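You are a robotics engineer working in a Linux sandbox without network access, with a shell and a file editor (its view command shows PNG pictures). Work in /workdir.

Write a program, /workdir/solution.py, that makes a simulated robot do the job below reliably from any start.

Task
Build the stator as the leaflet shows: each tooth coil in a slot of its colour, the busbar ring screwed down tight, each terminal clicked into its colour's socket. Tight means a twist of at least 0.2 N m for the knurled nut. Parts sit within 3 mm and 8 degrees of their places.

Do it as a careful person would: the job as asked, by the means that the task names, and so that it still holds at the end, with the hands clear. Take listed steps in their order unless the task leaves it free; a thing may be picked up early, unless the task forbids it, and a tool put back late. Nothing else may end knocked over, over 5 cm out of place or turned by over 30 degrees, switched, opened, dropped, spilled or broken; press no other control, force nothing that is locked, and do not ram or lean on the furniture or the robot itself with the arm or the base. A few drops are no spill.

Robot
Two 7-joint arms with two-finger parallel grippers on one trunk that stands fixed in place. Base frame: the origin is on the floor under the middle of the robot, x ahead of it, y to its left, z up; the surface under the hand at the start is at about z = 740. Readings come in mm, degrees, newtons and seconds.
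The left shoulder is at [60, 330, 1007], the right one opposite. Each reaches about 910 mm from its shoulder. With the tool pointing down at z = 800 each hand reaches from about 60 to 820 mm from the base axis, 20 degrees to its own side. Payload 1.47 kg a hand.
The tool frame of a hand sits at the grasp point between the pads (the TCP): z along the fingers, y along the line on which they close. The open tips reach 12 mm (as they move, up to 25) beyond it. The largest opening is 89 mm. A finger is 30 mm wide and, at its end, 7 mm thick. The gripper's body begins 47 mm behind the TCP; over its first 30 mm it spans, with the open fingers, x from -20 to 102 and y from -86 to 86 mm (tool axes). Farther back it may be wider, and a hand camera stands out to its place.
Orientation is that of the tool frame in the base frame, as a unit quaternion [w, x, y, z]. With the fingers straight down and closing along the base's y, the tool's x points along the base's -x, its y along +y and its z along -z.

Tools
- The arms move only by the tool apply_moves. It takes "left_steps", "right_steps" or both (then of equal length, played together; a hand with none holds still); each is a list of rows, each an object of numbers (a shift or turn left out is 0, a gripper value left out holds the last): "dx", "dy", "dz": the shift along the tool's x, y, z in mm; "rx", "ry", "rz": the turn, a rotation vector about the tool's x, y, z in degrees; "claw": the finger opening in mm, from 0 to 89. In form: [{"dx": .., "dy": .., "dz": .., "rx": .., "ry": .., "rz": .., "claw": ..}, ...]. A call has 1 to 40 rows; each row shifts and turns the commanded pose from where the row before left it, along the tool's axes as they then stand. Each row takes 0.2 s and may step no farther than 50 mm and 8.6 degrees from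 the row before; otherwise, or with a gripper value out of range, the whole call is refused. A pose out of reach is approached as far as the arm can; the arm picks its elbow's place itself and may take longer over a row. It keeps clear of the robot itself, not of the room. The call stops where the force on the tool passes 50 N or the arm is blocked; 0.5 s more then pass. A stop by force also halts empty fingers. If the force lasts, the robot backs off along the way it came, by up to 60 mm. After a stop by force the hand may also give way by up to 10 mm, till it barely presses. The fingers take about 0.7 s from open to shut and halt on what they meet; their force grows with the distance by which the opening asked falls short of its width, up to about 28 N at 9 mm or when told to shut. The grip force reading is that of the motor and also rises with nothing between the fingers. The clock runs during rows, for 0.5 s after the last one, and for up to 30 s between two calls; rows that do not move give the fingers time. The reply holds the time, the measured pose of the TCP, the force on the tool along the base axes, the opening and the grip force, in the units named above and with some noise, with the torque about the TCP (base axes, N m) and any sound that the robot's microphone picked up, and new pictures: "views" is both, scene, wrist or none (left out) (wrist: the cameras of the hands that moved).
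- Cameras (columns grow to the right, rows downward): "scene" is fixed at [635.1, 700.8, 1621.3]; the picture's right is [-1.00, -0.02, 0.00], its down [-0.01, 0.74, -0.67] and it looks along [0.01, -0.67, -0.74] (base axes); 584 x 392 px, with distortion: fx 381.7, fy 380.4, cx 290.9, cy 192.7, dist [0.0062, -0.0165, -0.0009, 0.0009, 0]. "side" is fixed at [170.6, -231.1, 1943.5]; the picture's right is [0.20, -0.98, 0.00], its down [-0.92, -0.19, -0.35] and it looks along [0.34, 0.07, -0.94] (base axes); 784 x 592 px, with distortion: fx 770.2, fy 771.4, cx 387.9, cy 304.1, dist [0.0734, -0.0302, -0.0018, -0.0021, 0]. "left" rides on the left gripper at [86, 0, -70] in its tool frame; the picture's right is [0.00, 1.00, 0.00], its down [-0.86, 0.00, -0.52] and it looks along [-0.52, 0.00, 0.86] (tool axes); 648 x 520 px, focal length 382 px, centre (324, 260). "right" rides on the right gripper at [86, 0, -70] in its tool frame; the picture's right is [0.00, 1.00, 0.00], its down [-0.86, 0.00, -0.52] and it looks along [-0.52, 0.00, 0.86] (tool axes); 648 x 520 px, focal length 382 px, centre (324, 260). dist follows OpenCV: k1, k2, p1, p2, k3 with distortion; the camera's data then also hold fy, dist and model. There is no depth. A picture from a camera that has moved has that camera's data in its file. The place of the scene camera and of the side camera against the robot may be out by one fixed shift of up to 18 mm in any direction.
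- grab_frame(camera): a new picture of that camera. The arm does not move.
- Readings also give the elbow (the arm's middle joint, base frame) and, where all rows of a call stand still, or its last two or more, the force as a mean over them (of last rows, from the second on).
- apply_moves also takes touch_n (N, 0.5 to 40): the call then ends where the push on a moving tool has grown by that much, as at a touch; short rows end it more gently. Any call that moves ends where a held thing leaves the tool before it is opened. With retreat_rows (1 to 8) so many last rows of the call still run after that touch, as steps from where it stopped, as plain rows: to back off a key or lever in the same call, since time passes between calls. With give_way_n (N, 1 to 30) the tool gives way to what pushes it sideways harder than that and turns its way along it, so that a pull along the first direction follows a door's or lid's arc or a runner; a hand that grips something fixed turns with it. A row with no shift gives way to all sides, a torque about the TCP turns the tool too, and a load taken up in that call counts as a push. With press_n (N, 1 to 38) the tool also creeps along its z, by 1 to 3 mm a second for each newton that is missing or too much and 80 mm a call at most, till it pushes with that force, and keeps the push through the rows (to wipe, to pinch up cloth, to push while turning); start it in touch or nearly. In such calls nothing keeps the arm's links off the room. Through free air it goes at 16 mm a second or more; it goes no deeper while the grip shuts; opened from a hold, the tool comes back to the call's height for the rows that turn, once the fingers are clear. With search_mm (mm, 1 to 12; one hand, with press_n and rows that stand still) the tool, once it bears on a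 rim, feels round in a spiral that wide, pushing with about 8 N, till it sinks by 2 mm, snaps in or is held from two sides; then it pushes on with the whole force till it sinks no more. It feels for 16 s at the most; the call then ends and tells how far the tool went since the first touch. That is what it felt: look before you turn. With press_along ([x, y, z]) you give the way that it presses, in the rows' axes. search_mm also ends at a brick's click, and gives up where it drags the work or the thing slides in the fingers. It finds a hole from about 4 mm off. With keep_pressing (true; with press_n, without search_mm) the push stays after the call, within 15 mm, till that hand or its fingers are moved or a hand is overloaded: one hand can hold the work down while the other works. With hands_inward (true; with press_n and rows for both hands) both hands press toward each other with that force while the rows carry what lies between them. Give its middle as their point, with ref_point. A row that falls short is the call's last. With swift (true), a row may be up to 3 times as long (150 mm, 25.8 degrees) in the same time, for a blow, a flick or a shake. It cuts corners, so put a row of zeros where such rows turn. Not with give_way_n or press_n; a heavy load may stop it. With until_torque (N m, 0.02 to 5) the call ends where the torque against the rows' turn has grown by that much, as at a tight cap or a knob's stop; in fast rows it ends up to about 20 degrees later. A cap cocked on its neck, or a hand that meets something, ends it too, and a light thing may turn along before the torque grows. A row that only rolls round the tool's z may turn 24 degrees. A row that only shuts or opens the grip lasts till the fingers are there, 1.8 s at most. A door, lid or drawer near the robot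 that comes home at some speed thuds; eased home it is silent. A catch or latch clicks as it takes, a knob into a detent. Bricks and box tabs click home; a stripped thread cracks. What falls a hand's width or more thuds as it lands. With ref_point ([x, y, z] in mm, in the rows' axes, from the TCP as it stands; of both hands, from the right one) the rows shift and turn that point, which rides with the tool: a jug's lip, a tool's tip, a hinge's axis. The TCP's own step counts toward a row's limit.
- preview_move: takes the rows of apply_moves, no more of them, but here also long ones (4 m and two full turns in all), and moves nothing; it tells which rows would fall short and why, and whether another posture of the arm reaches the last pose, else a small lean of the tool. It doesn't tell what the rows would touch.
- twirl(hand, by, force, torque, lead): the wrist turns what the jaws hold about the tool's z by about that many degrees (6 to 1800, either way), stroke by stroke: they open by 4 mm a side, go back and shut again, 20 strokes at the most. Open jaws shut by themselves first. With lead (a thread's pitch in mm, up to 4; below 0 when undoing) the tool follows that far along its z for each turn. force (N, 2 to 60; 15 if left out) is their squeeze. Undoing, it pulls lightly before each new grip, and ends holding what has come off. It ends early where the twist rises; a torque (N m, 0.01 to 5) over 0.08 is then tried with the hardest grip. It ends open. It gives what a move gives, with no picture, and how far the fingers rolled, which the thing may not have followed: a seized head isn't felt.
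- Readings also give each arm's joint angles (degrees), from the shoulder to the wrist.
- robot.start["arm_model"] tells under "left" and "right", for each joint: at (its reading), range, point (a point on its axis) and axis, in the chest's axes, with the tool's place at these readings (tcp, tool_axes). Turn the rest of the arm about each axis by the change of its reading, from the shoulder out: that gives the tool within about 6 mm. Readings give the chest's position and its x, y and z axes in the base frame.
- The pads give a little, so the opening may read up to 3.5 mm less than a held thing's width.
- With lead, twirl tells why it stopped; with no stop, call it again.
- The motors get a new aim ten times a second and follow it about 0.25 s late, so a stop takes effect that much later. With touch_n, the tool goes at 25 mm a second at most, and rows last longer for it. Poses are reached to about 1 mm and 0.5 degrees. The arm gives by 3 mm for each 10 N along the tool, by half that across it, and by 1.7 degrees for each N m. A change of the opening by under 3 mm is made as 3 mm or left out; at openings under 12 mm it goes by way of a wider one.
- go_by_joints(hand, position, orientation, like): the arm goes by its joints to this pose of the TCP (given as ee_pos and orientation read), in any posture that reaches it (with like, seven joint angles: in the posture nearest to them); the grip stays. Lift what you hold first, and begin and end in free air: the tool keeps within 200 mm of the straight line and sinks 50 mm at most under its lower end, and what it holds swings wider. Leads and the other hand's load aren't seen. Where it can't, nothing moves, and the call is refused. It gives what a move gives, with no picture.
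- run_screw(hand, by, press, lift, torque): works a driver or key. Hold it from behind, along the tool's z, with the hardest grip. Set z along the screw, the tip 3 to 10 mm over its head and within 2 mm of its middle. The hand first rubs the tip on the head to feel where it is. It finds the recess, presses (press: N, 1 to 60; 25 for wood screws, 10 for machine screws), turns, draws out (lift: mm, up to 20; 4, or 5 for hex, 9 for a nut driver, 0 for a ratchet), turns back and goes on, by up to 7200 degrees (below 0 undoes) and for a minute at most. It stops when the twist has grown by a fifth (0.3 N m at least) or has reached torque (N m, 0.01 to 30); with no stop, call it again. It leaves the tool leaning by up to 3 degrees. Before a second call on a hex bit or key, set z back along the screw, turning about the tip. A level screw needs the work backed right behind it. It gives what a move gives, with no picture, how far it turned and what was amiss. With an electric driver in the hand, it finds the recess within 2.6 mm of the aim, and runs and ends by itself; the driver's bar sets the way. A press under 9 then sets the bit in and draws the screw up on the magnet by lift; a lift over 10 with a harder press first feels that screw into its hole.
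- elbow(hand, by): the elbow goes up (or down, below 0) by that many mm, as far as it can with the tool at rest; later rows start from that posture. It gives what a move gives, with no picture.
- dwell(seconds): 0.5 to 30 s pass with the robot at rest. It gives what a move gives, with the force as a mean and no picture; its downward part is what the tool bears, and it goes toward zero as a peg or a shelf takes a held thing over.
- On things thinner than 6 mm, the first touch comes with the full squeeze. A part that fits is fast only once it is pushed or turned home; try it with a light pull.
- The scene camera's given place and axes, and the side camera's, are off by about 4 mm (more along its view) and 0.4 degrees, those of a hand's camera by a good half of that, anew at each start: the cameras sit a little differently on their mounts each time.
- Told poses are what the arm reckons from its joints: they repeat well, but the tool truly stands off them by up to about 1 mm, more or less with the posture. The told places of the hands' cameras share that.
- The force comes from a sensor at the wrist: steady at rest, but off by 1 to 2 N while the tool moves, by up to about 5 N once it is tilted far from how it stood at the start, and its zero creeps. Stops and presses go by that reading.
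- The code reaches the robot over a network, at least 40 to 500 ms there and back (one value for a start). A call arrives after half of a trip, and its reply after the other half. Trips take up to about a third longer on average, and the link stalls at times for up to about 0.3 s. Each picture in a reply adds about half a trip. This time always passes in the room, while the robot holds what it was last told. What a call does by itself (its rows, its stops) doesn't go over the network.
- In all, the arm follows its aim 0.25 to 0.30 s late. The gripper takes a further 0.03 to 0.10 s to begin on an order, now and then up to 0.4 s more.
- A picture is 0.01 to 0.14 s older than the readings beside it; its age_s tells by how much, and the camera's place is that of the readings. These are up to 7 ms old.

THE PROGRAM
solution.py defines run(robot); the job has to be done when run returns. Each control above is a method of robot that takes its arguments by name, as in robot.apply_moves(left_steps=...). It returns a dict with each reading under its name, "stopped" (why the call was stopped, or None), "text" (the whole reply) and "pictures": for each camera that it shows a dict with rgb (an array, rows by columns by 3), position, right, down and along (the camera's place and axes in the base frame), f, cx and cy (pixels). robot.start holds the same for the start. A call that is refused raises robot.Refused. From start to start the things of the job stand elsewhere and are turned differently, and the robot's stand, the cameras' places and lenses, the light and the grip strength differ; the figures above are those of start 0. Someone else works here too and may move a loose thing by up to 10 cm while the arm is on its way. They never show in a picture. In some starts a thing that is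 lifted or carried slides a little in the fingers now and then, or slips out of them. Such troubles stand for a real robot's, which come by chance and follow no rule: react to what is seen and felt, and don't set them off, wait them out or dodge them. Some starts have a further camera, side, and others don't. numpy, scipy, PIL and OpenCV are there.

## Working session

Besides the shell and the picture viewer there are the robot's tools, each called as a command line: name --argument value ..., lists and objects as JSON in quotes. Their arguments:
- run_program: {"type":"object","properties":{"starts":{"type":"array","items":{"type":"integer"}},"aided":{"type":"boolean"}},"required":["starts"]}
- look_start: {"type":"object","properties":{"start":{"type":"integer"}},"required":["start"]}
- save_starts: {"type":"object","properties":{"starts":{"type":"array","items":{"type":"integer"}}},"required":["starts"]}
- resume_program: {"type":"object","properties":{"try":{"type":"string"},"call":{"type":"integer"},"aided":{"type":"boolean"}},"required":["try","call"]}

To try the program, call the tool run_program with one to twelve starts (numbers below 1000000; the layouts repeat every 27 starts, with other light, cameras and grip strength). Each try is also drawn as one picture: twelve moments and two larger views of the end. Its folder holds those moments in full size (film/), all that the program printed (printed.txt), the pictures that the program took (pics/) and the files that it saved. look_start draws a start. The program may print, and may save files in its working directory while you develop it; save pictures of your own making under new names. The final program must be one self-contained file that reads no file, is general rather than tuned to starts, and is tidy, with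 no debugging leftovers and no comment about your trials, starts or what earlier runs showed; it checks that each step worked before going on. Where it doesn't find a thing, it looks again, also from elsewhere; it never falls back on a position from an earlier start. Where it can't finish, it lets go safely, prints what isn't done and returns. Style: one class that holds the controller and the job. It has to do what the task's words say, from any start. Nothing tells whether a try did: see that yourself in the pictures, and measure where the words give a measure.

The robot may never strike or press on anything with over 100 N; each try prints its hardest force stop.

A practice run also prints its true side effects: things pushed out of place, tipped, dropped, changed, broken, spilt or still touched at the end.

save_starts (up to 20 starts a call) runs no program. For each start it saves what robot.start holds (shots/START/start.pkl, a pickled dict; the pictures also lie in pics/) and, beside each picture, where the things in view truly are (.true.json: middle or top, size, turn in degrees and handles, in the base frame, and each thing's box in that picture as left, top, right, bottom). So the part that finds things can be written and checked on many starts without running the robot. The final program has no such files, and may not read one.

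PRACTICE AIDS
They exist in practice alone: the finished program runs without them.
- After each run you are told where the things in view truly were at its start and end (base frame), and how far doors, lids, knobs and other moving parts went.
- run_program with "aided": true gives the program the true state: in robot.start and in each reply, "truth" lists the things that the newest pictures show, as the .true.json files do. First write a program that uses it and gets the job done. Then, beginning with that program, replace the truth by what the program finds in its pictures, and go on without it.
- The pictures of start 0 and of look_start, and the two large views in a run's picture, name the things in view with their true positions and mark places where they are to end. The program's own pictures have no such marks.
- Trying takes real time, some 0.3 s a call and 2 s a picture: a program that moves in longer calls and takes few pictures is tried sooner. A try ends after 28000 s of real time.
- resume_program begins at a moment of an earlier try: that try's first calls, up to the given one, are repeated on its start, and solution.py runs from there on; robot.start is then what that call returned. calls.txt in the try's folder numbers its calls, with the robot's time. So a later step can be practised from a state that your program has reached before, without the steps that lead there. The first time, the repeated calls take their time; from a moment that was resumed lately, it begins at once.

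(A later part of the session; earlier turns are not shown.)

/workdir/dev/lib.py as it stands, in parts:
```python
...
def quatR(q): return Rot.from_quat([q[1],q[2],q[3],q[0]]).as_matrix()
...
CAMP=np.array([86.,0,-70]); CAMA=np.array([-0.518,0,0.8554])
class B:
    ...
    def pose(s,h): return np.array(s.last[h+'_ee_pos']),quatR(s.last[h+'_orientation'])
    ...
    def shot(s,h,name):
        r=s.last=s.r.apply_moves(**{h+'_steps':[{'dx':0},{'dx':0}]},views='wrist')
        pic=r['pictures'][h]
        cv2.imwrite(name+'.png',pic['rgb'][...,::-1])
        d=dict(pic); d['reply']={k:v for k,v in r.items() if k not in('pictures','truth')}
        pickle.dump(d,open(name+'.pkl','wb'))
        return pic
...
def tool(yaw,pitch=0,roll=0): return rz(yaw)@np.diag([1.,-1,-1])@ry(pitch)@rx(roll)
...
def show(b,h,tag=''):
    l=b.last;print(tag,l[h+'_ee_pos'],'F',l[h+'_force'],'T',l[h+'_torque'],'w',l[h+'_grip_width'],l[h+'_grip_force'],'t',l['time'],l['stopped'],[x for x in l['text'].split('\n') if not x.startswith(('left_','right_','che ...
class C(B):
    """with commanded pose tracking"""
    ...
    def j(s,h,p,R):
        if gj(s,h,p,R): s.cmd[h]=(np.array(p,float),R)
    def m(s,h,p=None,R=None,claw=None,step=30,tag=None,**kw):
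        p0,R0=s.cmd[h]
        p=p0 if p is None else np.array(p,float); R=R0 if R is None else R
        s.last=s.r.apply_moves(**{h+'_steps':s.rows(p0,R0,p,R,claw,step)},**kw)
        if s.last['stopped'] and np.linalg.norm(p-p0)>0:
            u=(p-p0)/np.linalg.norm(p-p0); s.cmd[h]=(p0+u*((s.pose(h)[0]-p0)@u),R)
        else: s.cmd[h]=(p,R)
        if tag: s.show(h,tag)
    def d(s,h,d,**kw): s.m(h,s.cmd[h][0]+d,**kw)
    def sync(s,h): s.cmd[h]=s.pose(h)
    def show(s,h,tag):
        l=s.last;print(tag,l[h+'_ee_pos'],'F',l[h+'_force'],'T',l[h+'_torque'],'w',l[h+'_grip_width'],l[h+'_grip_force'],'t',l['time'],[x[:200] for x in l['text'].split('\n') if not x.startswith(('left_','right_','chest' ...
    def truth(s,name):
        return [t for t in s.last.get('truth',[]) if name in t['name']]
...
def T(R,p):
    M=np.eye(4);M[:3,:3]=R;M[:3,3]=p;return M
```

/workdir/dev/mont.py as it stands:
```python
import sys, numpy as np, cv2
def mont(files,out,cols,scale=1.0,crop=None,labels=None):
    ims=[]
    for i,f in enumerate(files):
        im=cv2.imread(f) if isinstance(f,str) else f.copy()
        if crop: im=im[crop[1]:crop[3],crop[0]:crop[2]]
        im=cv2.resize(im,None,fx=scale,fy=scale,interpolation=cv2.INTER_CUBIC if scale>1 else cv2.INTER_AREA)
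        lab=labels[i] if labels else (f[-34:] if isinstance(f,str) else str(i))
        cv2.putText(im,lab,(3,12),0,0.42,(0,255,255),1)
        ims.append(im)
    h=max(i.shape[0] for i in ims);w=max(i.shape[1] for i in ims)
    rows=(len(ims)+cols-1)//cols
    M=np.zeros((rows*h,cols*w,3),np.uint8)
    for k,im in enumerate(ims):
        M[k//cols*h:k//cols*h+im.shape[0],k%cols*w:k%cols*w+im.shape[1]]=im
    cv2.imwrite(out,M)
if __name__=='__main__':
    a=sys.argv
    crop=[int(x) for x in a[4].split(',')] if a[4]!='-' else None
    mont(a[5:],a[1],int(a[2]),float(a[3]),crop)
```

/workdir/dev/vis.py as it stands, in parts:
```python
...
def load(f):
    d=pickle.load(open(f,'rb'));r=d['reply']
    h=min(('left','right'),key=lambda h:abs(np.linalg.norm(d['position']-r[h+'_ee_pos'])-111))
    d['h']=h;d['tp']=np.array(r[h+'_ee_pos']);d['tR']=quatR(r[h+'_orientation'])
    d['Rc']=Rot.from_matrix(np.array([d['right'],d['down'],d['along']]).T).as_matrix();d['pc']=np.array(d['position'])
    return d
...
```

```bash
cd /workdir; cat > solution.py <<'E'
import sys,pickle
sys.path.insert(0,'/workdir/dev')
from lib import *
def run(robot):
    b=C(robot);h='right'
    print({k:v for k,v in robot.start.items() if k not in('pictures','arm_model','truth')})
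    for f in (9,12,15,18,22,26,30,35):
        b.d(h,-14*Z,step=1,touch_n=f,tag=f'press{f}');print(sorted(b.last.keys()))
    b.d(h,Z*40);b.m(h,claw=60);b.shot(h,'tpress1');print(b.truth('blue term'))
E
sed -n 76,92p runs/007_start0/calls.txt
```

```text
76 310.5 s apply_moves
77 311.5 s apply_moves
78 313.4 s go_by_joints
79 315.2 s apply_moves
80 316.3 s apply_moves
81 317.4 s apply_moves
82 318.4 s apply_moves
83 319.4 s apply_moves
84 320.4 s apply_moves
85 321.4 s apply_moves
86 323.0 s apply_moves
87 324.1 s apply_moves
88 325.2 s apply_moves
89 326.2 s apply_moves
90 327.7 s apply_moves
91 329.7 s go_by_joints
92 336.7 s go_by_joints
```

resume_program --try "007_start0" --call 100 --aided true

```text
start 0: the program ran to its end; ended at 379 s after 11 calls; force stops 1, the hardest at 51 N; side effects: none; picture: runs/008_start0/film.png
truly, at the start (base frame, mm): red tooth coil middle [773.0, 2.0, 771.0], turned -135.0 degrees; yellow tooth coil middle [440.0, -283.0, 771.0], turned 118.0 degrees; blue tooth coil middle [519.0, 333.0, 771.0], turned 179.0 degrees; red tooth coil middle [456.0, -123.0, 771.0], turned 55.0 degrees; yellow tooth coil middle [509.0, 176.0, 771.0], turned 2.0 degrees; blue tooth coil middle [681.0, 292.0, 771.0], turned 106.0 degrees; red tooth coil middle [785.0, 90.0, 771.0], turned 74.0 degrees; yellow tooth coil middle [591.0, 181.0, 771.0], turned -169.0 degrees; blue tooth coil middle [481.0, -345.0, 771.0], turned -112.0 degrees; busbar ring middle [736.0, -505.0, 746.0], turned 120.0 degrees; knurled nut middle [637.0, 379.0, 747.0], turned -25.0 degrees; knurled nut middle [628.0, 241.0, 747.0], turned 174.0 degrees; red terminal middle [563.0, 72.0, 747.0], turned 112.0 degrees; yellow terminal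 middle [542.0, 250.0, 747.0], turned 89.0 degrees; blue terminal middle [592.0, 330.0, 747.0], turned -77.0 degrees; terminal holder middle [715.0, 160.0, 747.0], turned -90.0 degrees
truly, at the end (base frame, mm): red tooth coil middle [773.0, 2.0, 771.0], turned -135.0 degrees; yellow tooth coil middle [615.0, -70.0, 785.0], turned 40.0 degrees; blue tooth coil middle [519.0, 333.0, 771.0], turned 179.0 degrees; red tooth coil middle [456.0, -123.0, 771.0], turned 55.0 degrees; yellow tooth coil middle [509.0, 176.0, 771.0], turned 2.0 degrees; blue tooth coil middle [681.0, 292.0, 771.0], turned 106.0 degrees; red tooth coil middle [785.0, 90.0, 771.0], turned 74.0 degrees; yellow tooth coil middle [591.0, 181.0, 771.0], turned -169.0 degrees; blue tooth coil middle [481.0, -345.0, 771.0], turned -112.0 degrees; busbar ring middle [593.0, -104.0, 822.0], turned -90.0 degrees; knurled nut middle [580.0, -10.0, 835.0], turned 99.0 degrees; knurled nut middle [628.0, 241.0, 747.0], turned 174.0 degrees; red terminal middle [563.0, 72.0, 747.0], turned 112.0 degrees; yellow terminal middle [542.0, 250.0, 747.0], turned 89.0 degrees; blue terminal middle [652.0, -132.0, 835.0], turned 106.0 degrees; leaflet middle [917.0, -92.0, 873.0], turned -91.0 degrees
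orce on the tool changed by as much as was asked; the commanded pose now lies on the row's line, as far along as the tool got"]
['chest axes', 'chest position', 'left_ee_pos', 'left_elbow', 'left_force', 'left_grip_force', 'left_grip_width', 'left_joint angles', 'left_orientation', 'left_torque', 'pictures', "right joints allow a turn about the tool's z of", 'right_ee_pos', 'right_elbow', 'right_force', 'right_grip_force', 'right_grip_width', 'right_joint angles', 'right_orientation', 'right_torque', 'stopped', 'stopped in row 14 (right hand)', 'text', 'time', 'truth']
press26 [652.9, -131.9, 876.6] F [-8.2, -3.1, 20.7] T [-0.11, 0.26, 0.0] w 0.0 21.9 t 370.2 []
['chest axes', 'chest position', 'left_ee_pos', 'left_elbow', 'left_force', 'left_grip_force', 'left_grip_width', 'left_joint angles', 'left_orientation', 'left_torque', 'pictures', "right joints allow a turn about the tool's z of", 'right_ee_pos', 'right_elbow', 'right_force', 'right_grip_force', 'right_grip_width', 'right_joint angles', 'right_orientation', 'right_torque', 'stopped', 'text', 'time', 'truth']
press30 [653.2, -131.9, 876.5] F [-19.5, -7.2, 40.7] T [-0.19, 0.56, 0.01] w 0.0 21.5 t 373.7 []
['chest axes', 'chest position', 'left_ee_pos', 'left_elbow', 'left_force', 'left_grip_force', 'left_grip_width', 'left_joint angles', 'left_orientation', 'left_torque', 'pictures', "right joints allow a turn about the tool's z of", 'right_ee_pos', 'right_elbow', 'right_force', 'right_grip_force', 'right_grip_width', 'right_joint angles', 'right_orientation', 'right_torque', 'stopped', 'text', 'time', 'truth']
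press35 [653.3, -131.8, 876.9] F [-2.6, -0.7, 4.7] T [-0.01, 0.12, 0.0] w 0.0 22.2 t 375.0 ['stops so far: 1, the hardest at 51 N', 'stopped in row 4 (right hand): the force on the tool passed its limit at 51 N (the readings are from after the stop); the commanded pose is now the measured one']
['chest axes', 'chest position', 'left_ee_pos', 'left_elbow', 'left_force', 'left_grip_force', 'left_grip_width', 'left_joint angles', 'left_orientation', 'left_torque', 'pictures', "right joints allow a turn about the tool's z of", 'right_ee_pos', 'right_elbow', 'right_force', 'right_grip_force', 'right_grip_width', 'right_joint angles', 'right_orientation', 'right_torque', 'stopped', 'stopped in row 4 (right hand)', 'stops so far', 'text', 'time', 'truth']
[{'name': 'blue terminal', 'centre': [652.0, -132.0, 835.0], 'size': [15.0, 15.0, 34.0], 'yaw': 106.0, 'tilt': 0, 'foot_top_z': [819.0, 852.0]}]
```

```bash
cd /workdir; cut -c1-420 runs/008_start0/printed.txt | grep -v "^\['chest"
```

```text
{'stopped': "stopped in row 6 (right hand): the force on the tool changed by as much as was asked; the commanded pose now lies on the row's line, as far along as the tool got", 'text': "time: 351.2\nleft_ee_pos: [449.7, 350.4, 1000.3]\nleft_orientation: [-0.001, 0.502, 0.865, 0.0]\nleft_force: [0.3, 0.4, 0.1]\nleft_torque: [-0.06, 0.04, 0.03]\nleft_grip_width: 21.6\nleft_grip_force: 0.1\nleft_joint angles: [-3.7, -16
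press9 [652.9, -131.6, 878.3] F [-0.3, 0.1, 0.8] T [-0.03, 0.02, 0.0] w 0.0 21.8 t 353.5 ["stopped in row 9 (right hand): the force on the tool changed by as much as was asked; the commanded pose now lies on the row's line, as far along as the tool got"]
press12 [653.5, -131.4, 878.0] F [-1.2, -0.2, 1.8] T [-0.04, 0.01, 0.0] w 0.0 21.5 t 356.5 ["stopped in row 12 (right hand): the force on the tool changed by as much as was asked; the commanded pose now lies on the row's line, as far along as the tool got"]
press15 [653.4, -131.6, 877.1] F [0.2, 0.1, 2.5] T [-0.01, 0.04, 0.0] w 0.0 22.0 t 359.9 ['heard: snap', "stopped in row 14 (right hand): the force on the tool changed by as much as was asked; the commanded pose now lies on the row's line, as far along as the tool got"]
press18 [652.7, -131.8, 877.0] F [-0.5, -0.4, 4.5] T [0.01, 0.03, 0.0] w 0.0 22.1 t 363.2 ["stopped in row 13 (right hand): the force on the tool changed by as much as was asked; the commanded pose now lies on the row's line, as far along as the tool got"]
press22 [652.7, -131.6, 877.0] F [-0.4, 0.0, 3.3] T [-0.04, 0.05, 0.0] w 0.0 21.3 t 366.8 ["stopped in row 14 (right hand): the force on the tool changed by as much as was asked; the commanded pose now lies on the row's line, as far along as the tool got"]
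press26 [652.9, -131.9, 876.6] F [-8.2, -3.1, 20.7] T [-0.11, 0.26, 0.0] w 0.0 21.9 t 370.2 []
press30 [653.2, -131.9, 876.5] F [-19.5, -7.2, 40.7] T [-0.19, 0.56, 0.01] w 0.0 21.5 t 373.7 []
press35 [653.3, -131.8, 876.9] F [-2.6, -0.7, 4.7] T [-0.01, 0.12, 0.0] w 0.0 22.2 t 375.0 ['stops so far: 1, the hardest at 51 N', 'stopped in row 4 (right hand): the force on the tool passed its limit at 51 N (the readings are from after the stop); the commanded pose is now the measured one']
[{'name': 'blue terminal', 'centre': [652.0, -132.0, 835.0], 'size': [15.0, 15.0, 34.0], 'yaw': 106.0, 'tilt': 0, 'foot_top_z': [819.0, 852.0]}]
```

```bash
cd /workdir; cat > solution.py <<'E'
import sys,pickle
sys.path.insert(0,'/workdir/dev')
from lib import *
def run(robot):
    b=C(robot);h='left'
    p,R=b.pose(h)
    t=R.T@(-Z)
    for f in (10,18,22):
        b.last=robot.apply_moves(left_steps=[{'dx':0}]*10,press_n=f,press_along=[float(x) for x in t]);b.show(h,f'press{f}')
        b.last=robot.apply_moves(left_steps=[{'dx':0}]*2,views='wrist');b.show(h,'after');print(b.truth('blue term'))
    b.sync(h)
    b.d(h,Z*4,step=1,touch_n=4,tag='pull')
    b.m(h,claw=22,tag='open');b.shot(h,'t');print(b.truth('blue term'))
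E
```

```text
(no output)
```

resume_program --try "007_start0" --call 86 --aided true

```text
start 0: the program ran to its end; ended at 338 s after 9 calls; force stops 0; side effects: none; picture: runs/009_start0/film.png
truly, at the start (base frame, mm): red tooth coil middle [773.0, 2.0, 771.0], turned -135.0 degrees; yellow tooth coil middle [440.0, -283.0, 771.0], turned 118.0 degrees; blue tooth coil middle [519.0, 333.0, 771.0], turned 179.0 degrees; red tooth coil middle [456.0, -123.0, 771.0], turned 55.0 degrees; yellow tooth coil middle [509.0, 176.0, 771.0], turned 2.0 degrees; blue tooth coil middle [681.0, 292.0, 771.0], turned 106.0 degrees; red tooth coil middle [785.0, 90.0, 771.0], turned 74.0 degrees; yellow tooth coil middle [591.0, 181.0, 771.0], turned -169.0 degrees; blue tooth coil middle [481.0, -345.0, 771.0], turned -112.0 degrees; busbar ring middle [736.0, -505.0, 746.0], turned 120.0 degrees; knurled nut middle [637.0, 379.0, 747.0], turned -25.0 degrees; knurled nut middle [628.0, 241.0, 747.0], turned 174.0 degrees; red terminal middle [563.0, 72.0, 747.0], turned 112.0 degrees; yellow terminal middle [542.0, 250.0, 747.0], turned 89.0 degrees; blue terminal middle [592.0, 330.0, 747.0], turned -77.0 degrees; terminal holder middle [715.0, 160.0, 747.0], turned -90.0 degrees
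truly, at the end (base frame, mm): red tooth coil middle [773.0, 2.0, 771.0], turned -135.0 degrees; yellow tooth coil middle [615.0, -70.0, 785.0], turned 40.0 degrees; blue tooth coil middle [519.0, 333.0, 771.0], turned 179.0 degrees; red tooth coil middle [456.0, -123.0, 771.0], turned 55.0 degrees; yellow tooth coil middle [509.0, 176.0, 771.0], turned 2.0 degrees; blue tooth coil middle [681.0, 292.0, 771.0], turned 106.0 degrees; red tooth coil middle [785.0, 90.0, 771.0], turned 74.0 degrees; yellow tooth coil middle [591.0, 181.0, 771.0], turned -169.0 degrees; blue tooth coil middle [481.0, -345.0, 771.0], turned -112.0 degrees; busbar ring middle [593.0, -104.0, 822.0], turned -90.0 degrees; knurled nut middle [580.0, -10.0, 835.0], turned 99.0 degrees; knurled nut middle [628.0, 241.0, 747.0], turned 174.0 degrees; red terminal middle [563.0, 72.0, 747.0], turned 112.0 degrees; yellow terminal middle [542.0, 250.0, 747.0], turned 89.0 degrees; blue terminal middle [652.0, -132.0, 835.0], turned 106.0 degrees; leaflet middle [917.0, -92.0, 873.0], turned -91.0 degrees
press10 [647.6, -112.5, 860.8] F [-2.8, 3.7, 10.1] T [-0.12, 0.25, -0.16] w 14.7 27.6 t 325.7 []
after [647.6, -112.5, 860.8] F [-3.0, 3.9, 10.6] T [-0.15, 0.25, -0.17] w 14.7 28.0 t 326.7 []
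[{'name': 'blue terminal', 'centre': [653.0, -132.0, 837.0], 'size': [15.0, 15.0, 34.0], 'yaw': 106.0, 'tilt': 1, 'foot_top_z': [820.0, 853.0]}]
press18 [647.3, -112.8, 859.4] F [-6.6, 6.0, 17.5] T [-0.28, 0.24, -0.22] w 14.7 28.2 t 329.4 ['heard: snap']
after [647.3, -112.8, 859.4] F [-6.6, 6.1, 17.7] T [-0.27, 0.25, -0.22] w 14.7 28.2 t 330.4 []
[{'name': 'blue terminal', 'centre': [652.0, -132.0, 835.0], 'size': [15.0, 15.0, 34.0], 'yaw': 106.0, 'tilt': 2, 'foot_top_z': [818.0, 853.0]}]
press22 [647.3, -112.8, 859.3] F [-8.7, 7.7, 21.0] T [-0.35, 0.25, -0.26] w 14.7 28.2 t 333.1 []
after [647.3, -112.8, 859.3] F [-8.6, 7.7, 21.2] T [-0.34, 0.26, -0.27] w 14.7 27.7 t 334.1 []
[{'name': 'blue terminal', 'centre': [652.0, -132.0, 835.0], 'size': [15.0, 15.0, 34.0], 'yaw': 106.0, 'tilt': 2, 'foot_top_z': [818.0, 853.0]}]
pull [647.0, -112.1, 859.2] F [-0.3, 2.6, 4.0] T [-0.08, 0.14, -0.11] w 14.7 28.1 t 335.2 ["stopped in row 2 (left hand): the force on the tool changed by as much as was asked; the commanded pose now lies on the row's line, as far along as the tool got"]
open [647.0, -112.1, 859.1] F [1.2, 1.2, 1.4] T [-0.05, 0.17, -0.12] w 21.6 0.0 t 336.6 []
[{'name': 'blue terminal', 'centre': [652.0, -132.0, 835.0], 'size': [15.0, 15.0, 34.0], 'yaw': 106.0, 'tilt': 0, 'foot_top_z': [819.0, 852.0]}]
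```

```bash
cd /workdir; cat > dev/layouts.py <<'E'
import json,glob,numpy as np
def layout(s):
    T=[]
    for f in glob.glob(f'/workdir/shots/{s}/pics/*.true.json'):
        for t in json.load(open(f))['things']:
            if not any(u['name']==t['name'] and np.allclose(u['centre'],t['centre'],atol=2) for u in T): T.append(t)
    return T
if __name__=='__main__':
  for s in range(27):
    T=layout(s);g=lambda n:[(t['centre'],t['yaw'],t['size']) for t in T if n in t['name']]
    print(s,len(T),'holder',[x[0][:2] for x in g('holder')],'leaf',g('leaflet'),'ring',[(x[0][:2],x[1]) for x in g('ring')],'far',[(t['name'][:8],t['centre'][:2]) for t in T if t['centre'][0]>790 and 'leaf' not in t['name']])
E
python3 dev/layouts.py; ls runs/004_start0 | head -80 | tr '\n' ' '; ls runs/005_start0 runs/006_start0 runs/007_start0 | tr '\n' ' '
```

```text
0 16 holder [[715.0, 160.0]] leaf [] ring [([736.0, -505.0], 120.0)] far []
1 15 holder [] leaf [] ring [([721.0, -458.0], -88.0)] far [('blue ter', [802.0, 197.0])]
2 16 holder [[715.0, 160.0]] leaf [] ring [([687.0, -351.0], 84.0)] far []
3 15 holder [] leaf [] ring [([615.0, -289.0], 133.0)] far []
4 15 holder [] leaf [] ring [([720.0, -268.0], 154.0)] far [('blue too', [849.0, 385.0])]
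5 15 holder [] leaf [] ring [([699.0, -441.0], 93.0)] far [('knurled ', [847.0, 338.0])]
6 16 holder [[715.0, 160.0]] leaf [] ring [([722.0, -461.0], -55.0)] far [('blue too', [831.0, 207.0])]
7 15 holder [] leaf [] ring [([723.0, -401.0], -90.0)] far [('blue too', [842.0, 137.0])]
8 15 holder [] leaf [] ring [([729.0, -357.0], 114.0)] far [('blue too', [893.0, 292.0])]
9 15 holder [] leaf [] ring [([633.0, -405.0], 72.0)] far [('blue too', [799.0, 496.0]), ('yellow t', [797.0, 386.0])]
10 15 holder [] leaf [] ring [([648.0, -544.0], 40.0)] far []
11 16 holder [[715.0, 260.0]] leaf [] ring [([608.0, -416.0], -70.0)] far []
12 16 holder [[715.0, 310.0]] leaf [] ring [([691.0, -127.0], 85.0)] far []
13 15 holder [] leaf [] ring [([772.0, -428.0], -47.0)] far [('red toot', [816.0, -88.0]), ('knurled ', [854.0, 245.0]), ('yellow t', [876.0, 313.0])]
14 15 holder [] leaf [] ring [([709.0, -361.0], -79.0)] far [('knurled ', [850.0, 163.0])]
15 15 holder [] leaf [] ring [([629.0, -389.0], -157.0)] far [('yellow t', [870.0, 317.0]), ('knurled ', [794.0, 346.0])]
16 15 holder [] leaf [] ring [([703.0, -204.0], -88.0)] far [('yellow t', [876.0, 421.0]), ('blue ter', [811.0, 381.0])]
17 15 holder [] leaf [] ring [([651.0, -325.0], -92.0)] far [('blue too', [862.0, 293.0])]
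18 15 holder [] leaf [] ring [([754.0, -238.0], -77.0)] far [('yellow t', [792.0, 390.0])]
19 15 holder [] leaf [] ring [([866.0, -399.0], 103.0)] far [('busbar r', [866.0, -399.0])]
20 16 holder [[715.0, 260.0]] leaf [] ring [([718.0, -334.0], -91.0)] far [('blue too', [874.0, 278.0]), ('red term', [791.0, 338.0])]
21 16 holder [[715.0, 360.0]] leaf [] ring [([799.0, -284.0], 45.0)] far [('busbar r', [799.0, -284.0])]
22 15 holder [] leaf [] ring [([825.0, -285.0], 107.0)] far [('busbar r', [825.0, -285.0])]
23 16 holder [[715.0, 260.0]] leaf [] ring [([778.0, -338.0], -67.0)] far [('red term', [836.0, 349.0])]
24 15 holder [] leaf [] ring [([722.0, -461.0], 134.0)] far [('blue too', [858.0, 277.0]), ('blue ter', [797.0, 236.0])]
25 15 holder [] leaf [] ring [([757.0, -405.0], -85.0)] far [('yellow t', [854.0, 223.0]), ('yellow t', [811.0, -18.0])]
26 15 holder [] leaf [] ring [([649.0, -172.0], -133.0)] far [('yellow t', [823.0, 461.0])]
calls.txt coil0.pkl coil0.png coil1.pkl coil1.png coil2.pkl coil2.png coil3.pkl coil3.png coil4.pkl coil4.png coil5.pkl coil5.png coil6.pkl coil6.png film film.png fing0.pkl fing0.png fing1.pkl fing1.png fing1l.pkl fing1l.png fing2.pkl fing2.png fing3.pkl fing3.png fing3l.pkl fing3l.png fing4.pkl fing4.png fing4l.pkl fing4l.png house0.pkl house0.png house1.pkl house1.png house2.pkl house2.png house3.pkl house3.png house4.pkl house4.png house5.pkl house5.png house6.pkl house6.png house7.pkl house7.png nut0.pkl nut0.png nut1.pkl nut1.png pics printed.txt ring0.pkl ring0.png ring1.pkl ring1.png ring2.pkl ring2.png slot0.pkl slot0.png slot1.pkl slot1.png solution.py stud0.pkl stud0.png term0.pkl term0.png runs/005_start0: calls.txt film film.png grip.pkl grip.png hover.pkl hover.png hover2.pkl hover2.png pics pre.pkl pre.png pre2.pkl pre2.png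 printed.txt solution.py up.pkl up.png  runs/006_start0: calls.txt film film.png nut0.pkl nut0.png nut1.pkl nut1.png nut2.pkl nut2.png nuthover.pkl nuthover.png nutup.pkl nutup.png pics printed.txt released.pkl released.png ringhover.pkl ringhover.png ringpre.pkl ringpre.png ringrel.pkl ringrel.png ringside.pkl ringside.png ringside2.pkl ringside2.png ringside4.pkl ringside4.png ringup.pkl ringup.png solution.py  runs/007_start0: calls.txt film film.png nut.pkl nut.png pics printed.txt solution.py tgrip.pkl tgrip.png thover.pkl thover.png tpre.pkl tpre.png tpress0.pkl tpress0.png tpress1.pkl tpress1.png tside.pkl tside.png tside2.pkl tside2.png tside3.pkl tside3.png tup.pkl tup.png 
```

```bash
cd /workdir; python3 dev/mont.py tmp/m.png 3 0.75 - runs/004_start0/coil0.png runs/004_start0/coil3.png runs/005_start0/pre.png runs/005_start0/up.png runs/006_start0/ringup.png runs/006_start0/nuthover.png runs/007_start0/tpre.png runs/007_start0/thover.png shots/5/pics/000_left.png
```

```text
(no output)
```

View /workdir/tmp/m.png

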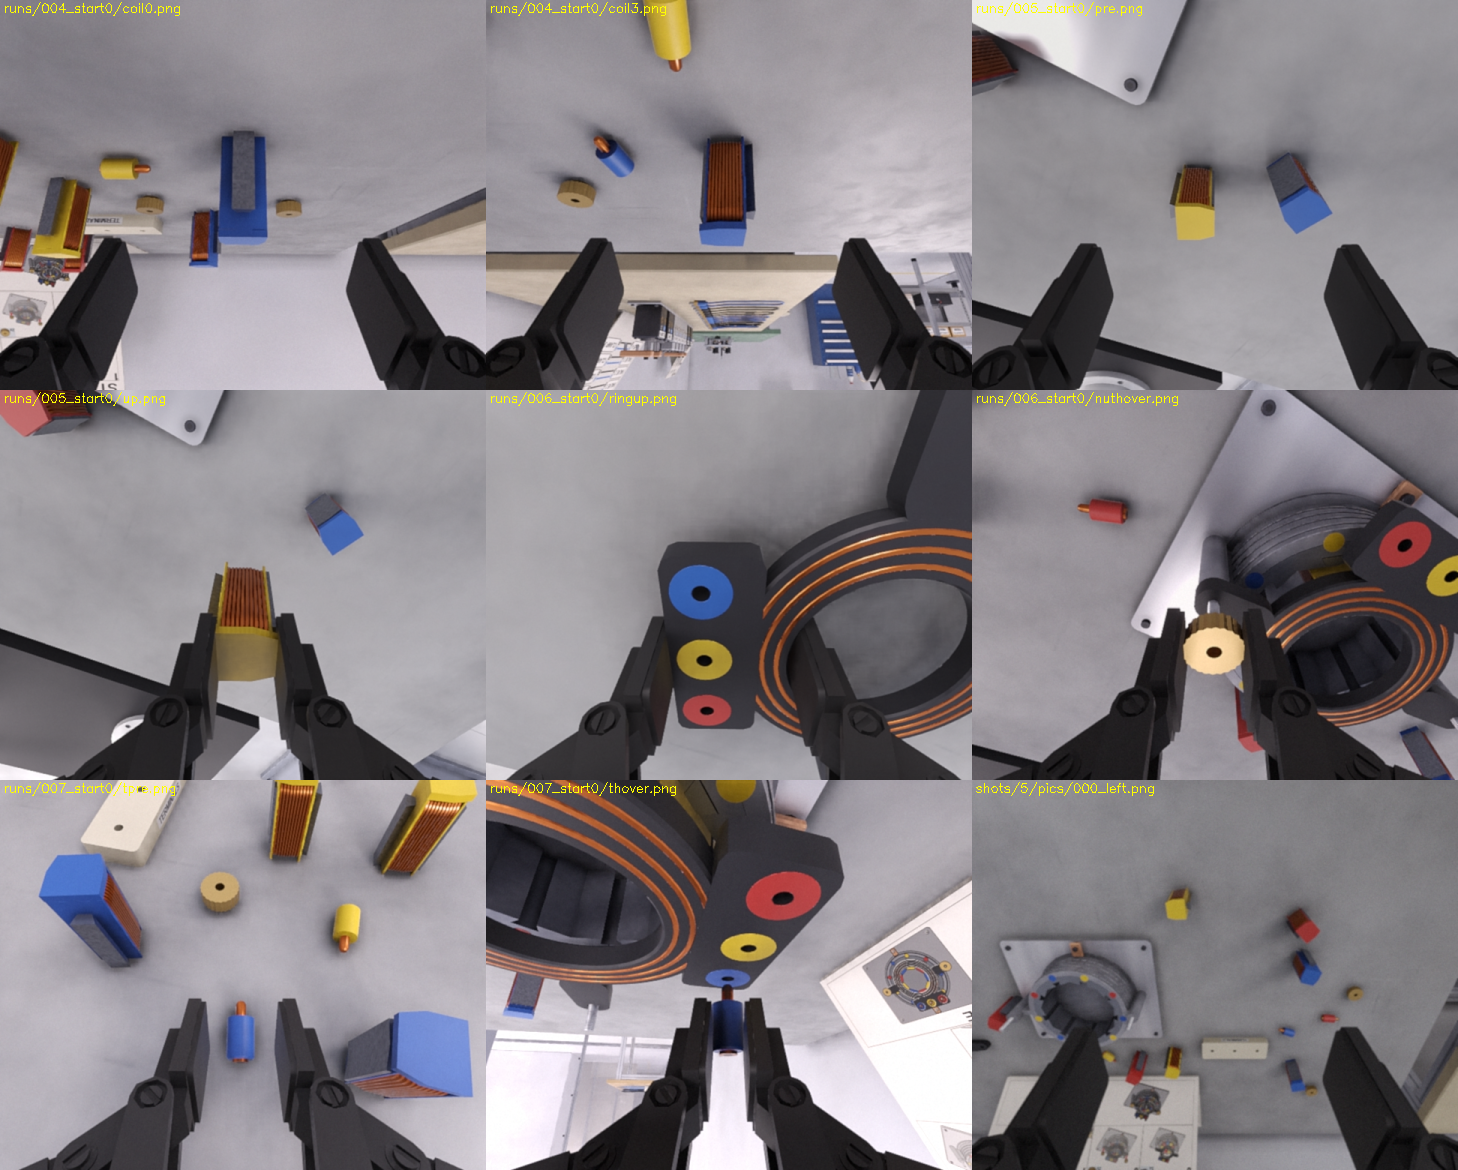

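```bash
cd /workdir; df -h . | tail -1; python3 - <<'E'
import pickle,numpy as np
np.set_printoptions(suppress=True,precision=2,linewidth=200)
for s in (0,5):
    st=pickle.load(open(f'shots/{s}/start.pkl','rb'))
    m=st['arm_model']['left']
    for k in m: print(k,np.array(m[k]).tolist())
    print({k:v for k,v in st['pictures']['left'].items() if k!='rgb'})
for s in range(0,29):
    st=pickle.load(open(f'shots/{s}/start.pkl','rb'))
    print(s,st['left_ee_pos'],st['right_ee_pos'],st['left_joint angles'],st['right_joint angles'],st['chest position'],st['pictures']['left']['f'],st['pictures']['right']['f'],st['pictures']['left']['rgb'].shape,st['pictures']['left']['cx'])
E
cat runs/007_start0/pics/$(ls runs/007_start0/pics | grep json | tail -1); ls runs/007_start0/pics
```

```text
/dev/vda        252G  1.7G   80G   3% /
at [25.66, -4.52, -0.58, 106.24, -0.04, 78.26, -154.89]
range [[-175.0, 175.0], [-116.0, 118.0], [-175.0, 175.0], [-3.0, 181.0], [-175.0, 175.0], [-95.0, 178.0], [-175.0, 175.0]]
point [[60.0, 330.0, 0.0], [60.0, 330.0, 0.0], [39.2, 340.0, 292.1], [86.6, 317.8, 296.2], [404.6, 169.0, 302.5], [404.6, 169.0, 302.5], [473.4, 136.7, 205.5]]
axis [[0.0, 0.0, -1.0], [0.433, 0.9014, 0.0], [0.0711, -0.0341, -0.9969], [0.424, 0.9057, -0.0008], [-0.8867, 0.4153, 0.2032], [0.4241, 0.9056, -0.0001], [-0.0002, 0.0002, 1.0]]
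slides [False, False, False, False, False, False, False]
tcp [473.5, 136.7, 55.7]
tool_axes [[-1.0, -0.0003, -0.0002], [-0.0003, 1.0, -0.0002], [0.0002, -0.0002, -1.0]]
{'position': array([ 387.7,  136.4, 1132.4]), 'right': array([-0.,  1.,  0.]), 'down': array([0.86, 0.  , 0.52]), 'along': array([ 0.52,  0.  , -0.86]), 'f': 382.2, 'cx': 324.0, 'cy': 260.0, 'age_s': 0.094}
at [52.74, -20.39, -15.22, 114.83, -5.28, 84.88, -141.07]
range [[-175.0, 175.0], [-116.0, 118.0], [-175.0, 175.0], [-3.0, 181.0], [-175.0, 175.0], [-95.0, 178.0], [-175.0, 175.0]]
point [[60.0, 330.0, 0.0], [60.0, 330.0, 0.0], [-1.8, 411.3, 274.6], [37.9, 381.8, 292.3], [313.2, 168.8, 338.8], [313.2, 168.8, 338.8], [372.4, 121.0, 241.9]]
axis [[0.0, 0.0, -1.0], [0.7959, 0.6054, 0.0], [0.2109, -0.2773, -0.9373], [0.6191, 0.78, -0.0914], [-0.7751, 0.6256, 0.0885], [0.6281, 0.7781, 0.0002], [-0.0006, 0.0003, 1.0]]
slides [False, False, False, False, False, False, False]
tcp [372.5, 121.0, 92.1]
tool_axes [[-1.0, -0.0003, -0.0006], [-0.0003, 1.0, -0.0003], [0.0006, -0.0003, -1.0]]
{'position': array([ 286.7,  120.7, 1168.7]), 'right': array([-0.,  1., -0.]), 'down': array([0.86, 0.  , 0.52]), 'along': array([ 0.52,  0.  , -0.86]), 'f': 382.2, 'cx': 324.0, 'cy': 260.0, 'age_s': 0.045}
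0 [473.5, 137.1, 1062.7] [383.1, -260.1, 1091.4] [25.7, -4.5, -0.6, 106.2, 0.0, 78.3, -154.9] [74.5, -43.2, -40.5, 121.6, -26.5, 93.4, -139.2] [-0.0, -0.2, 1007.2] 382.2 382.2 (520, 648, 3) 324.0
1 [359.9, 155.1, 1114.6] [362.3, -149.1, 1127.1] [60.8, -27.1, -22.4, 116.1, -10.0, 89.2, -139.2] [64.2, -26.1, -24.4, 113.0, -10.5, 91.0, -138.1] [0.1, 0.3, 1006.9] 382.2 382.2 (520, 648, 3) 324.0
2 [414.7, 204.9, 1032.4] [370.2, -127.8, 1109.7] [38.2, -20.8, -16.0, 126.0, -5.8, 74.1, -155.2] [58.2, -21.9, -19.7, 113.7, -7.3, 87.0, -139.8] [0.1, -0.1, 1007.0] 382.2 382.2 (520, 648, 3) 324.0
3 [421.8, 190.6, 1048.8] [369.3, -128.6, 1105.2] [38.8, -18.4, -15.1, 121.5, -4.9, 76.4, -154.5] [58.5, -22.3, -19.9, 114.7, -7.4, 86.4, -139.7] [-0.2, -0.0, 1007.0] 382.2 382.2 (520, 648, 3) 324.0
4 [411.1, 212.6, 1087.3] [362.5, -148.6, 1131.3] [37.1, -21.7, -14.9, 117.9, -5.5, 83.2, -156.1] [64.2, -25.8, -24.3, 112.0, -10.3, 91.7, -138.2] [-0.0, -0.1, 1007.1] 382.2 382.2 (520, 648, 3) 324.0
5 [372.3, 121.1, 1099.1] [362.6, -148.3, 1098.9] [52.7, -20.4, -15.2, 114.8, -5.3, 84.9, -141.1] [57.7, -26.0, -20.3, 118.4, -8.7, 86.2, -140.1] [0.1, 0.1, 1007.1] 382.2 382.2 (520, 648, 3) 324.0
6 [442.0, 136.6, 1024.4] [400.2, -231.9, 1076.2] [75.9, -13.9, -44.4, 117.6, -10.2, 72.7, -144.6] [77.1, -37.9, -43.6, 121.1, -24.6, 88.3, -139.2] [0.0, -0.1, 1006.9] 382.2 382.2 (520, 648, 3) 324.0
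7 [384.9, 75.4, 1125.1] [337.3, -198.5, 1118.5] [33.5, -11.7, 4.0, 103.4, 0.9, 88.3, -142.4] [63.8, -36.8, -25.0, 120.6, -14.7, 93.4, -137.6] [0.0, 0.1, 1006.9] 382.2 382.2 (520, 648, 3) 324.0
8 [346.9, 609.0, 1112.0] [421.7, -191.0, 1028.6] [-53.6, -14.6, 8.0, 108.2, 2.0, 86.3, 134.0] [81.0, -29.2, -49.0, 123.6, -22.1, 77.7, -139.1] [0.1, -0.0, 1007.1] 382.2 382.2 (520, 648, 3) 324.0
9 [426.2, 180.8, 1080.2] [378.4, -99.3, 1086.8] [72.3, -22.5, -40.7, 114.4, -14.5, 83.2, -144.4] [53.4, -17.1, -14.7, 114.2, -4.3, 82.5, -140.2] [0.1, 0.1, 1007.1] 382.2 382.2 (520, 648, 3) 324.0
10 [368.4, 133.2, 1110.2] [415.3, -204.2, 1024.2] [60.5, -23.2, -21.6, 114.3, -8.3, 87.4, -139.1] [79.6, -32.5, -48.3, 126.1, -24.2, 78.0, -138.4] [-0.1, 0.0, 1007.0] 382.2 382.2 (520, 648, 3) 324.0
11 [437.2, 152.7, 1056.5] [430.4, -169.0, 1077.3] [40.5, -12.6, -13.6, 115.1, -3.1, 77.0, -151.9] [84.0, -24.7, -48.7, 113.4, -18.4, 83.8, -140.3] [0.0, -0.1, 1007.1] 382.2 382.2 (520, 648, 3) 324.0
12 [414.7, 205.2, 1062.1] [373.7, -117.6, 1076.3] [84.5, -35.1, -48.7, 120.0, -25.8, 85.4, -136.2] [54.6, -20.4, -16.9, 118.4, -5.9, 81.2, -140.4] [-0.0, 0.1, 1007.1] 382.2 382.2 (520, 648, 3) 324.0
13 [341.8, 613.7, 1042.5] [366.1, -140.1, 1087.8] [-54.1, -15.4, 7.9, 120.3, 2.1, 75.1, 133.1] [59.1, -25.1, -21.2, 119.6, -9.0, 83.9, -139.4] [-0.0, 0.1, 1007.1] 382.2 382.2 (520, 648, 3) 324.0
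14 [380.6, 90.2, 1115.7] [350.9, -173.5, 1126.3] [49.2, -14.7, -10.5, 107.5, -2.6, 86.9, -140.6] [64.3, -31.1, -24.8, 116.1, -12.6, 92.5, -137.9] [-0.0, -0.0, 1007.0] 382.2 382.2 (520, 648, 3) 324.0
15 [408.0, 218.2, 1075.0] [375.0, -113.0, 1075.1] [84.1, -38.0, -47.2, 119.3, -27.0, 88.8, -135.8] [55.7, -19.7, -17.5, 118.0, -5.9, 81.0, -139.9] [0.1, -0.2, 1007.1] 382.2 382.2 (520, 648, 3) 324.0
16 [401.2, 230.8, 1104.7] [361.0, -152.0, 1099.1] [35.8, -24.3, -15.0, 117.0, -6.1, 86.6, -157.5] [57.4, -26.6, -20.2, 118.8, -8.9, 86.4, -140.3] [0.0, 0.0, 1007.0] 382.2 382.2 (520, 648, 3) 324.0
17 [418.4, 337.9, 1071.6] [406.5, -531.2, 1068.2] [61.9, -38.2, -45.1, 121.2, -26.0, 87.9, -155.5] [-47.8, -16.0, 15.2, 116.3, 4.2, 79.1, 146.0] [-0.0, -0.2, 1006.8] 382.2 382.2 (520, 648, 3) 324.0
18 [390.5, 248.5, 1073.3] [369.0, -131.1, 1087.1] [35.0, -28.3, -16.1, 124.9, -7.7, 82.4, -158.3] [59.9, -23.4, -21.5, 118.3, -8.4, 83.7, -139.0] [-0.0, -0.0, 1006.8] 382.2 382.2 (520, 648, 3) 324.0
19 [351.2, 604.7, 1101.7] [435.0, -158.0, 1072.4] [-53.0, -14.9, 8.1, 110.2, 2.1, 84.7, 134.6] [85.5, -22.5, -50.0, 112.8, -17.3, 82.3, -140.2] [0.0, 0.1, 1007.1] 382.2 382.2 (520, 648, 3) 324.0
20 [426.1, 181.0, 1041.8] [449.8, -106.8, 1048.5] [71.7, -22.9, -41.6, 120.8, -15.3, 77.2, -144.1] [31.2, -5.8, -1.4, 110.0, -0.1, 75.9, -150.1] [0.1, -0.0, 1007.1] 382.2 382.2 (520, 648, 3) 324.0
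21 [421.4, 191.3, 1036.1] [367.9, -135.7, 1109.9] [67.1, -23.7, -38.6, 123.2, -15.0, 76.2, -145.4] [58.4, -23.3, -20.2, 114.7, -7.8, 87.3, -139.8] [-0.1, -0.1, 1007.0] 382.2 382.2 (520, 648, 3) 324.0
22 [401.0, 230.0, 1101.4] [372.5, -123.0, 1075.0] [77.9, -36.6, -42.6, 116.5, -23.7, 91.8, -139.5] [56.8, -21.6, -18.9, 119.3, -7.0, 81.2, -139.7] [0.1, 0.2, 1007.0] 382.2 382.2 (520, 648, 3) 324.0
23 [436.7, 152.5, 1039.3] [396.9, -238.0, 1080.7] [40.1, -12.4, -13.4, 117.8, -2.9, 74.3, -152.2] [76.6, -38.9, -42.7, 121.0, -25.2, 89.7, -139.0] [0.0, 0.0, 1006.9] 382.2 382.2 (520, 648, 3) 324.0
24 [389.2, 558.3, 1109.1] [393.6, -243.2, 1084.5] [-32.7, -14.6, -1.7, 108.8, -0.4, 85.8, 145.7] [76.1, -39.9, -42.2, 121.0, -25.5, 90.7, -139.1] [-0.1, 0.0, 1007.1] 382.2 382.2 (520, 648, 3) 324.0
25 [411.3, 212.7, 1095.6] [359.3, -155.3, 1099.0] [37.0, -21.5, -14.7, 116.4, -5.4, 84.5, -156.3] [64.6, -28.6, -25.4, 119.1, -11.9, 87.2, -137.4] [-0.1, -0.1, 1007.0] 382.2 382.2 (520, 648, 3) 324.0
26 [382.4, 260.6, 1077.1] [384.6, -72.0, 1119.8] [66.7, -40.0, -37.6, 124.6, -23.0, 89.1, -143.4] [37.7, -11.5, 0.7, 104.1, -0.1, 87.4, -141.7] [0.2, 0.0, 1006.9] 382.2 382.2 (520, 648, 3) 324.0
27 [445.7, 123.1, 1040.1] [466.0, -322.3, 1032.4] [52.4, -8.7, -22.5, 113.6, -3.4, 74.5, -149.0] [67.1, -27.5, -54.6, 119.8, -22.6, 77.9, -159.3] [0.0, -0.1, 1007.1] 382.2 382.2 (520, 648, 3) 324.0
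28 [430.5, 169.0, 1070.5] [390.4, -248.2, 1066.5] [39.4, -15.1, -13.8, 115.1, -3.6, 79.5, -153.3] [74.3, -41.2, -42.1, 124.7, -26.3, 88.4, -139.3] [-0.1, 0.1, 1006.8] 382.2 382.2 (520, 648, 3) 324.0
{"position": [567.1, -133.5, 987.3], "right": [0.0029, 1.0, 0.0026], "down": [0.8538, -0.0039, 0.5206], "along": [0.5206, 0.0008, -0.8538], "f": 382.2, "cx": 324.0, "cy": 260.0, "age_s": 0.105}074_left.json
074_left.png
084_left.json
084_left.png
089_left.json
089_left.png
092_left.json
092_left.png
094_left.json
094_left.png
098_left.json
098_left.png
100_right.json
100_right.png
109_right.json
109_right.png
111_right.json
111_right.png
118_right.json
118_right.png
126_right.json
126_right.png
```

```bash
cd /workdir; cat > solution.py <<'E'
import sys,pickle
sys.path.insert(0,'/workdir/dev')
from lib import *
def run(robot):
    b=C(robot);V=[]
    def shot(h,tag):
        r=b.last=robot.apply_moves(**{h+'_steps':[{'dx':0}]},views='wrist');pic=dict(r['pictures'][h]);pic['tag']=tag;pic['h']=h
        pic['tcp']=T(quatR(r[h+'_orientation']),r[h+'_ee_pos']);pic['w']=r[h+'_grip_width'];pic['truth']=r.get('truth');V.append(pic)
    for h,s in(('left',1),('right',-1)): b.j(h,[380,560*s,1090],tool(35*s))
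    for h,s in(('left',1),('right',-1)):
        for x,y,p in((700,450,31),(500,450,20),(500,150,20),(700,150,31)):
            R=tool(0,p);b.j(h,np.array([x,y*s,1210])-R@CAMP,R);shot(h,'survey')
        b.j(h,[380,560*s,1090],tool(35*s))
    pickle.dump(V,open('views.pkl','wb'))
E
```

```text
(no output)
```

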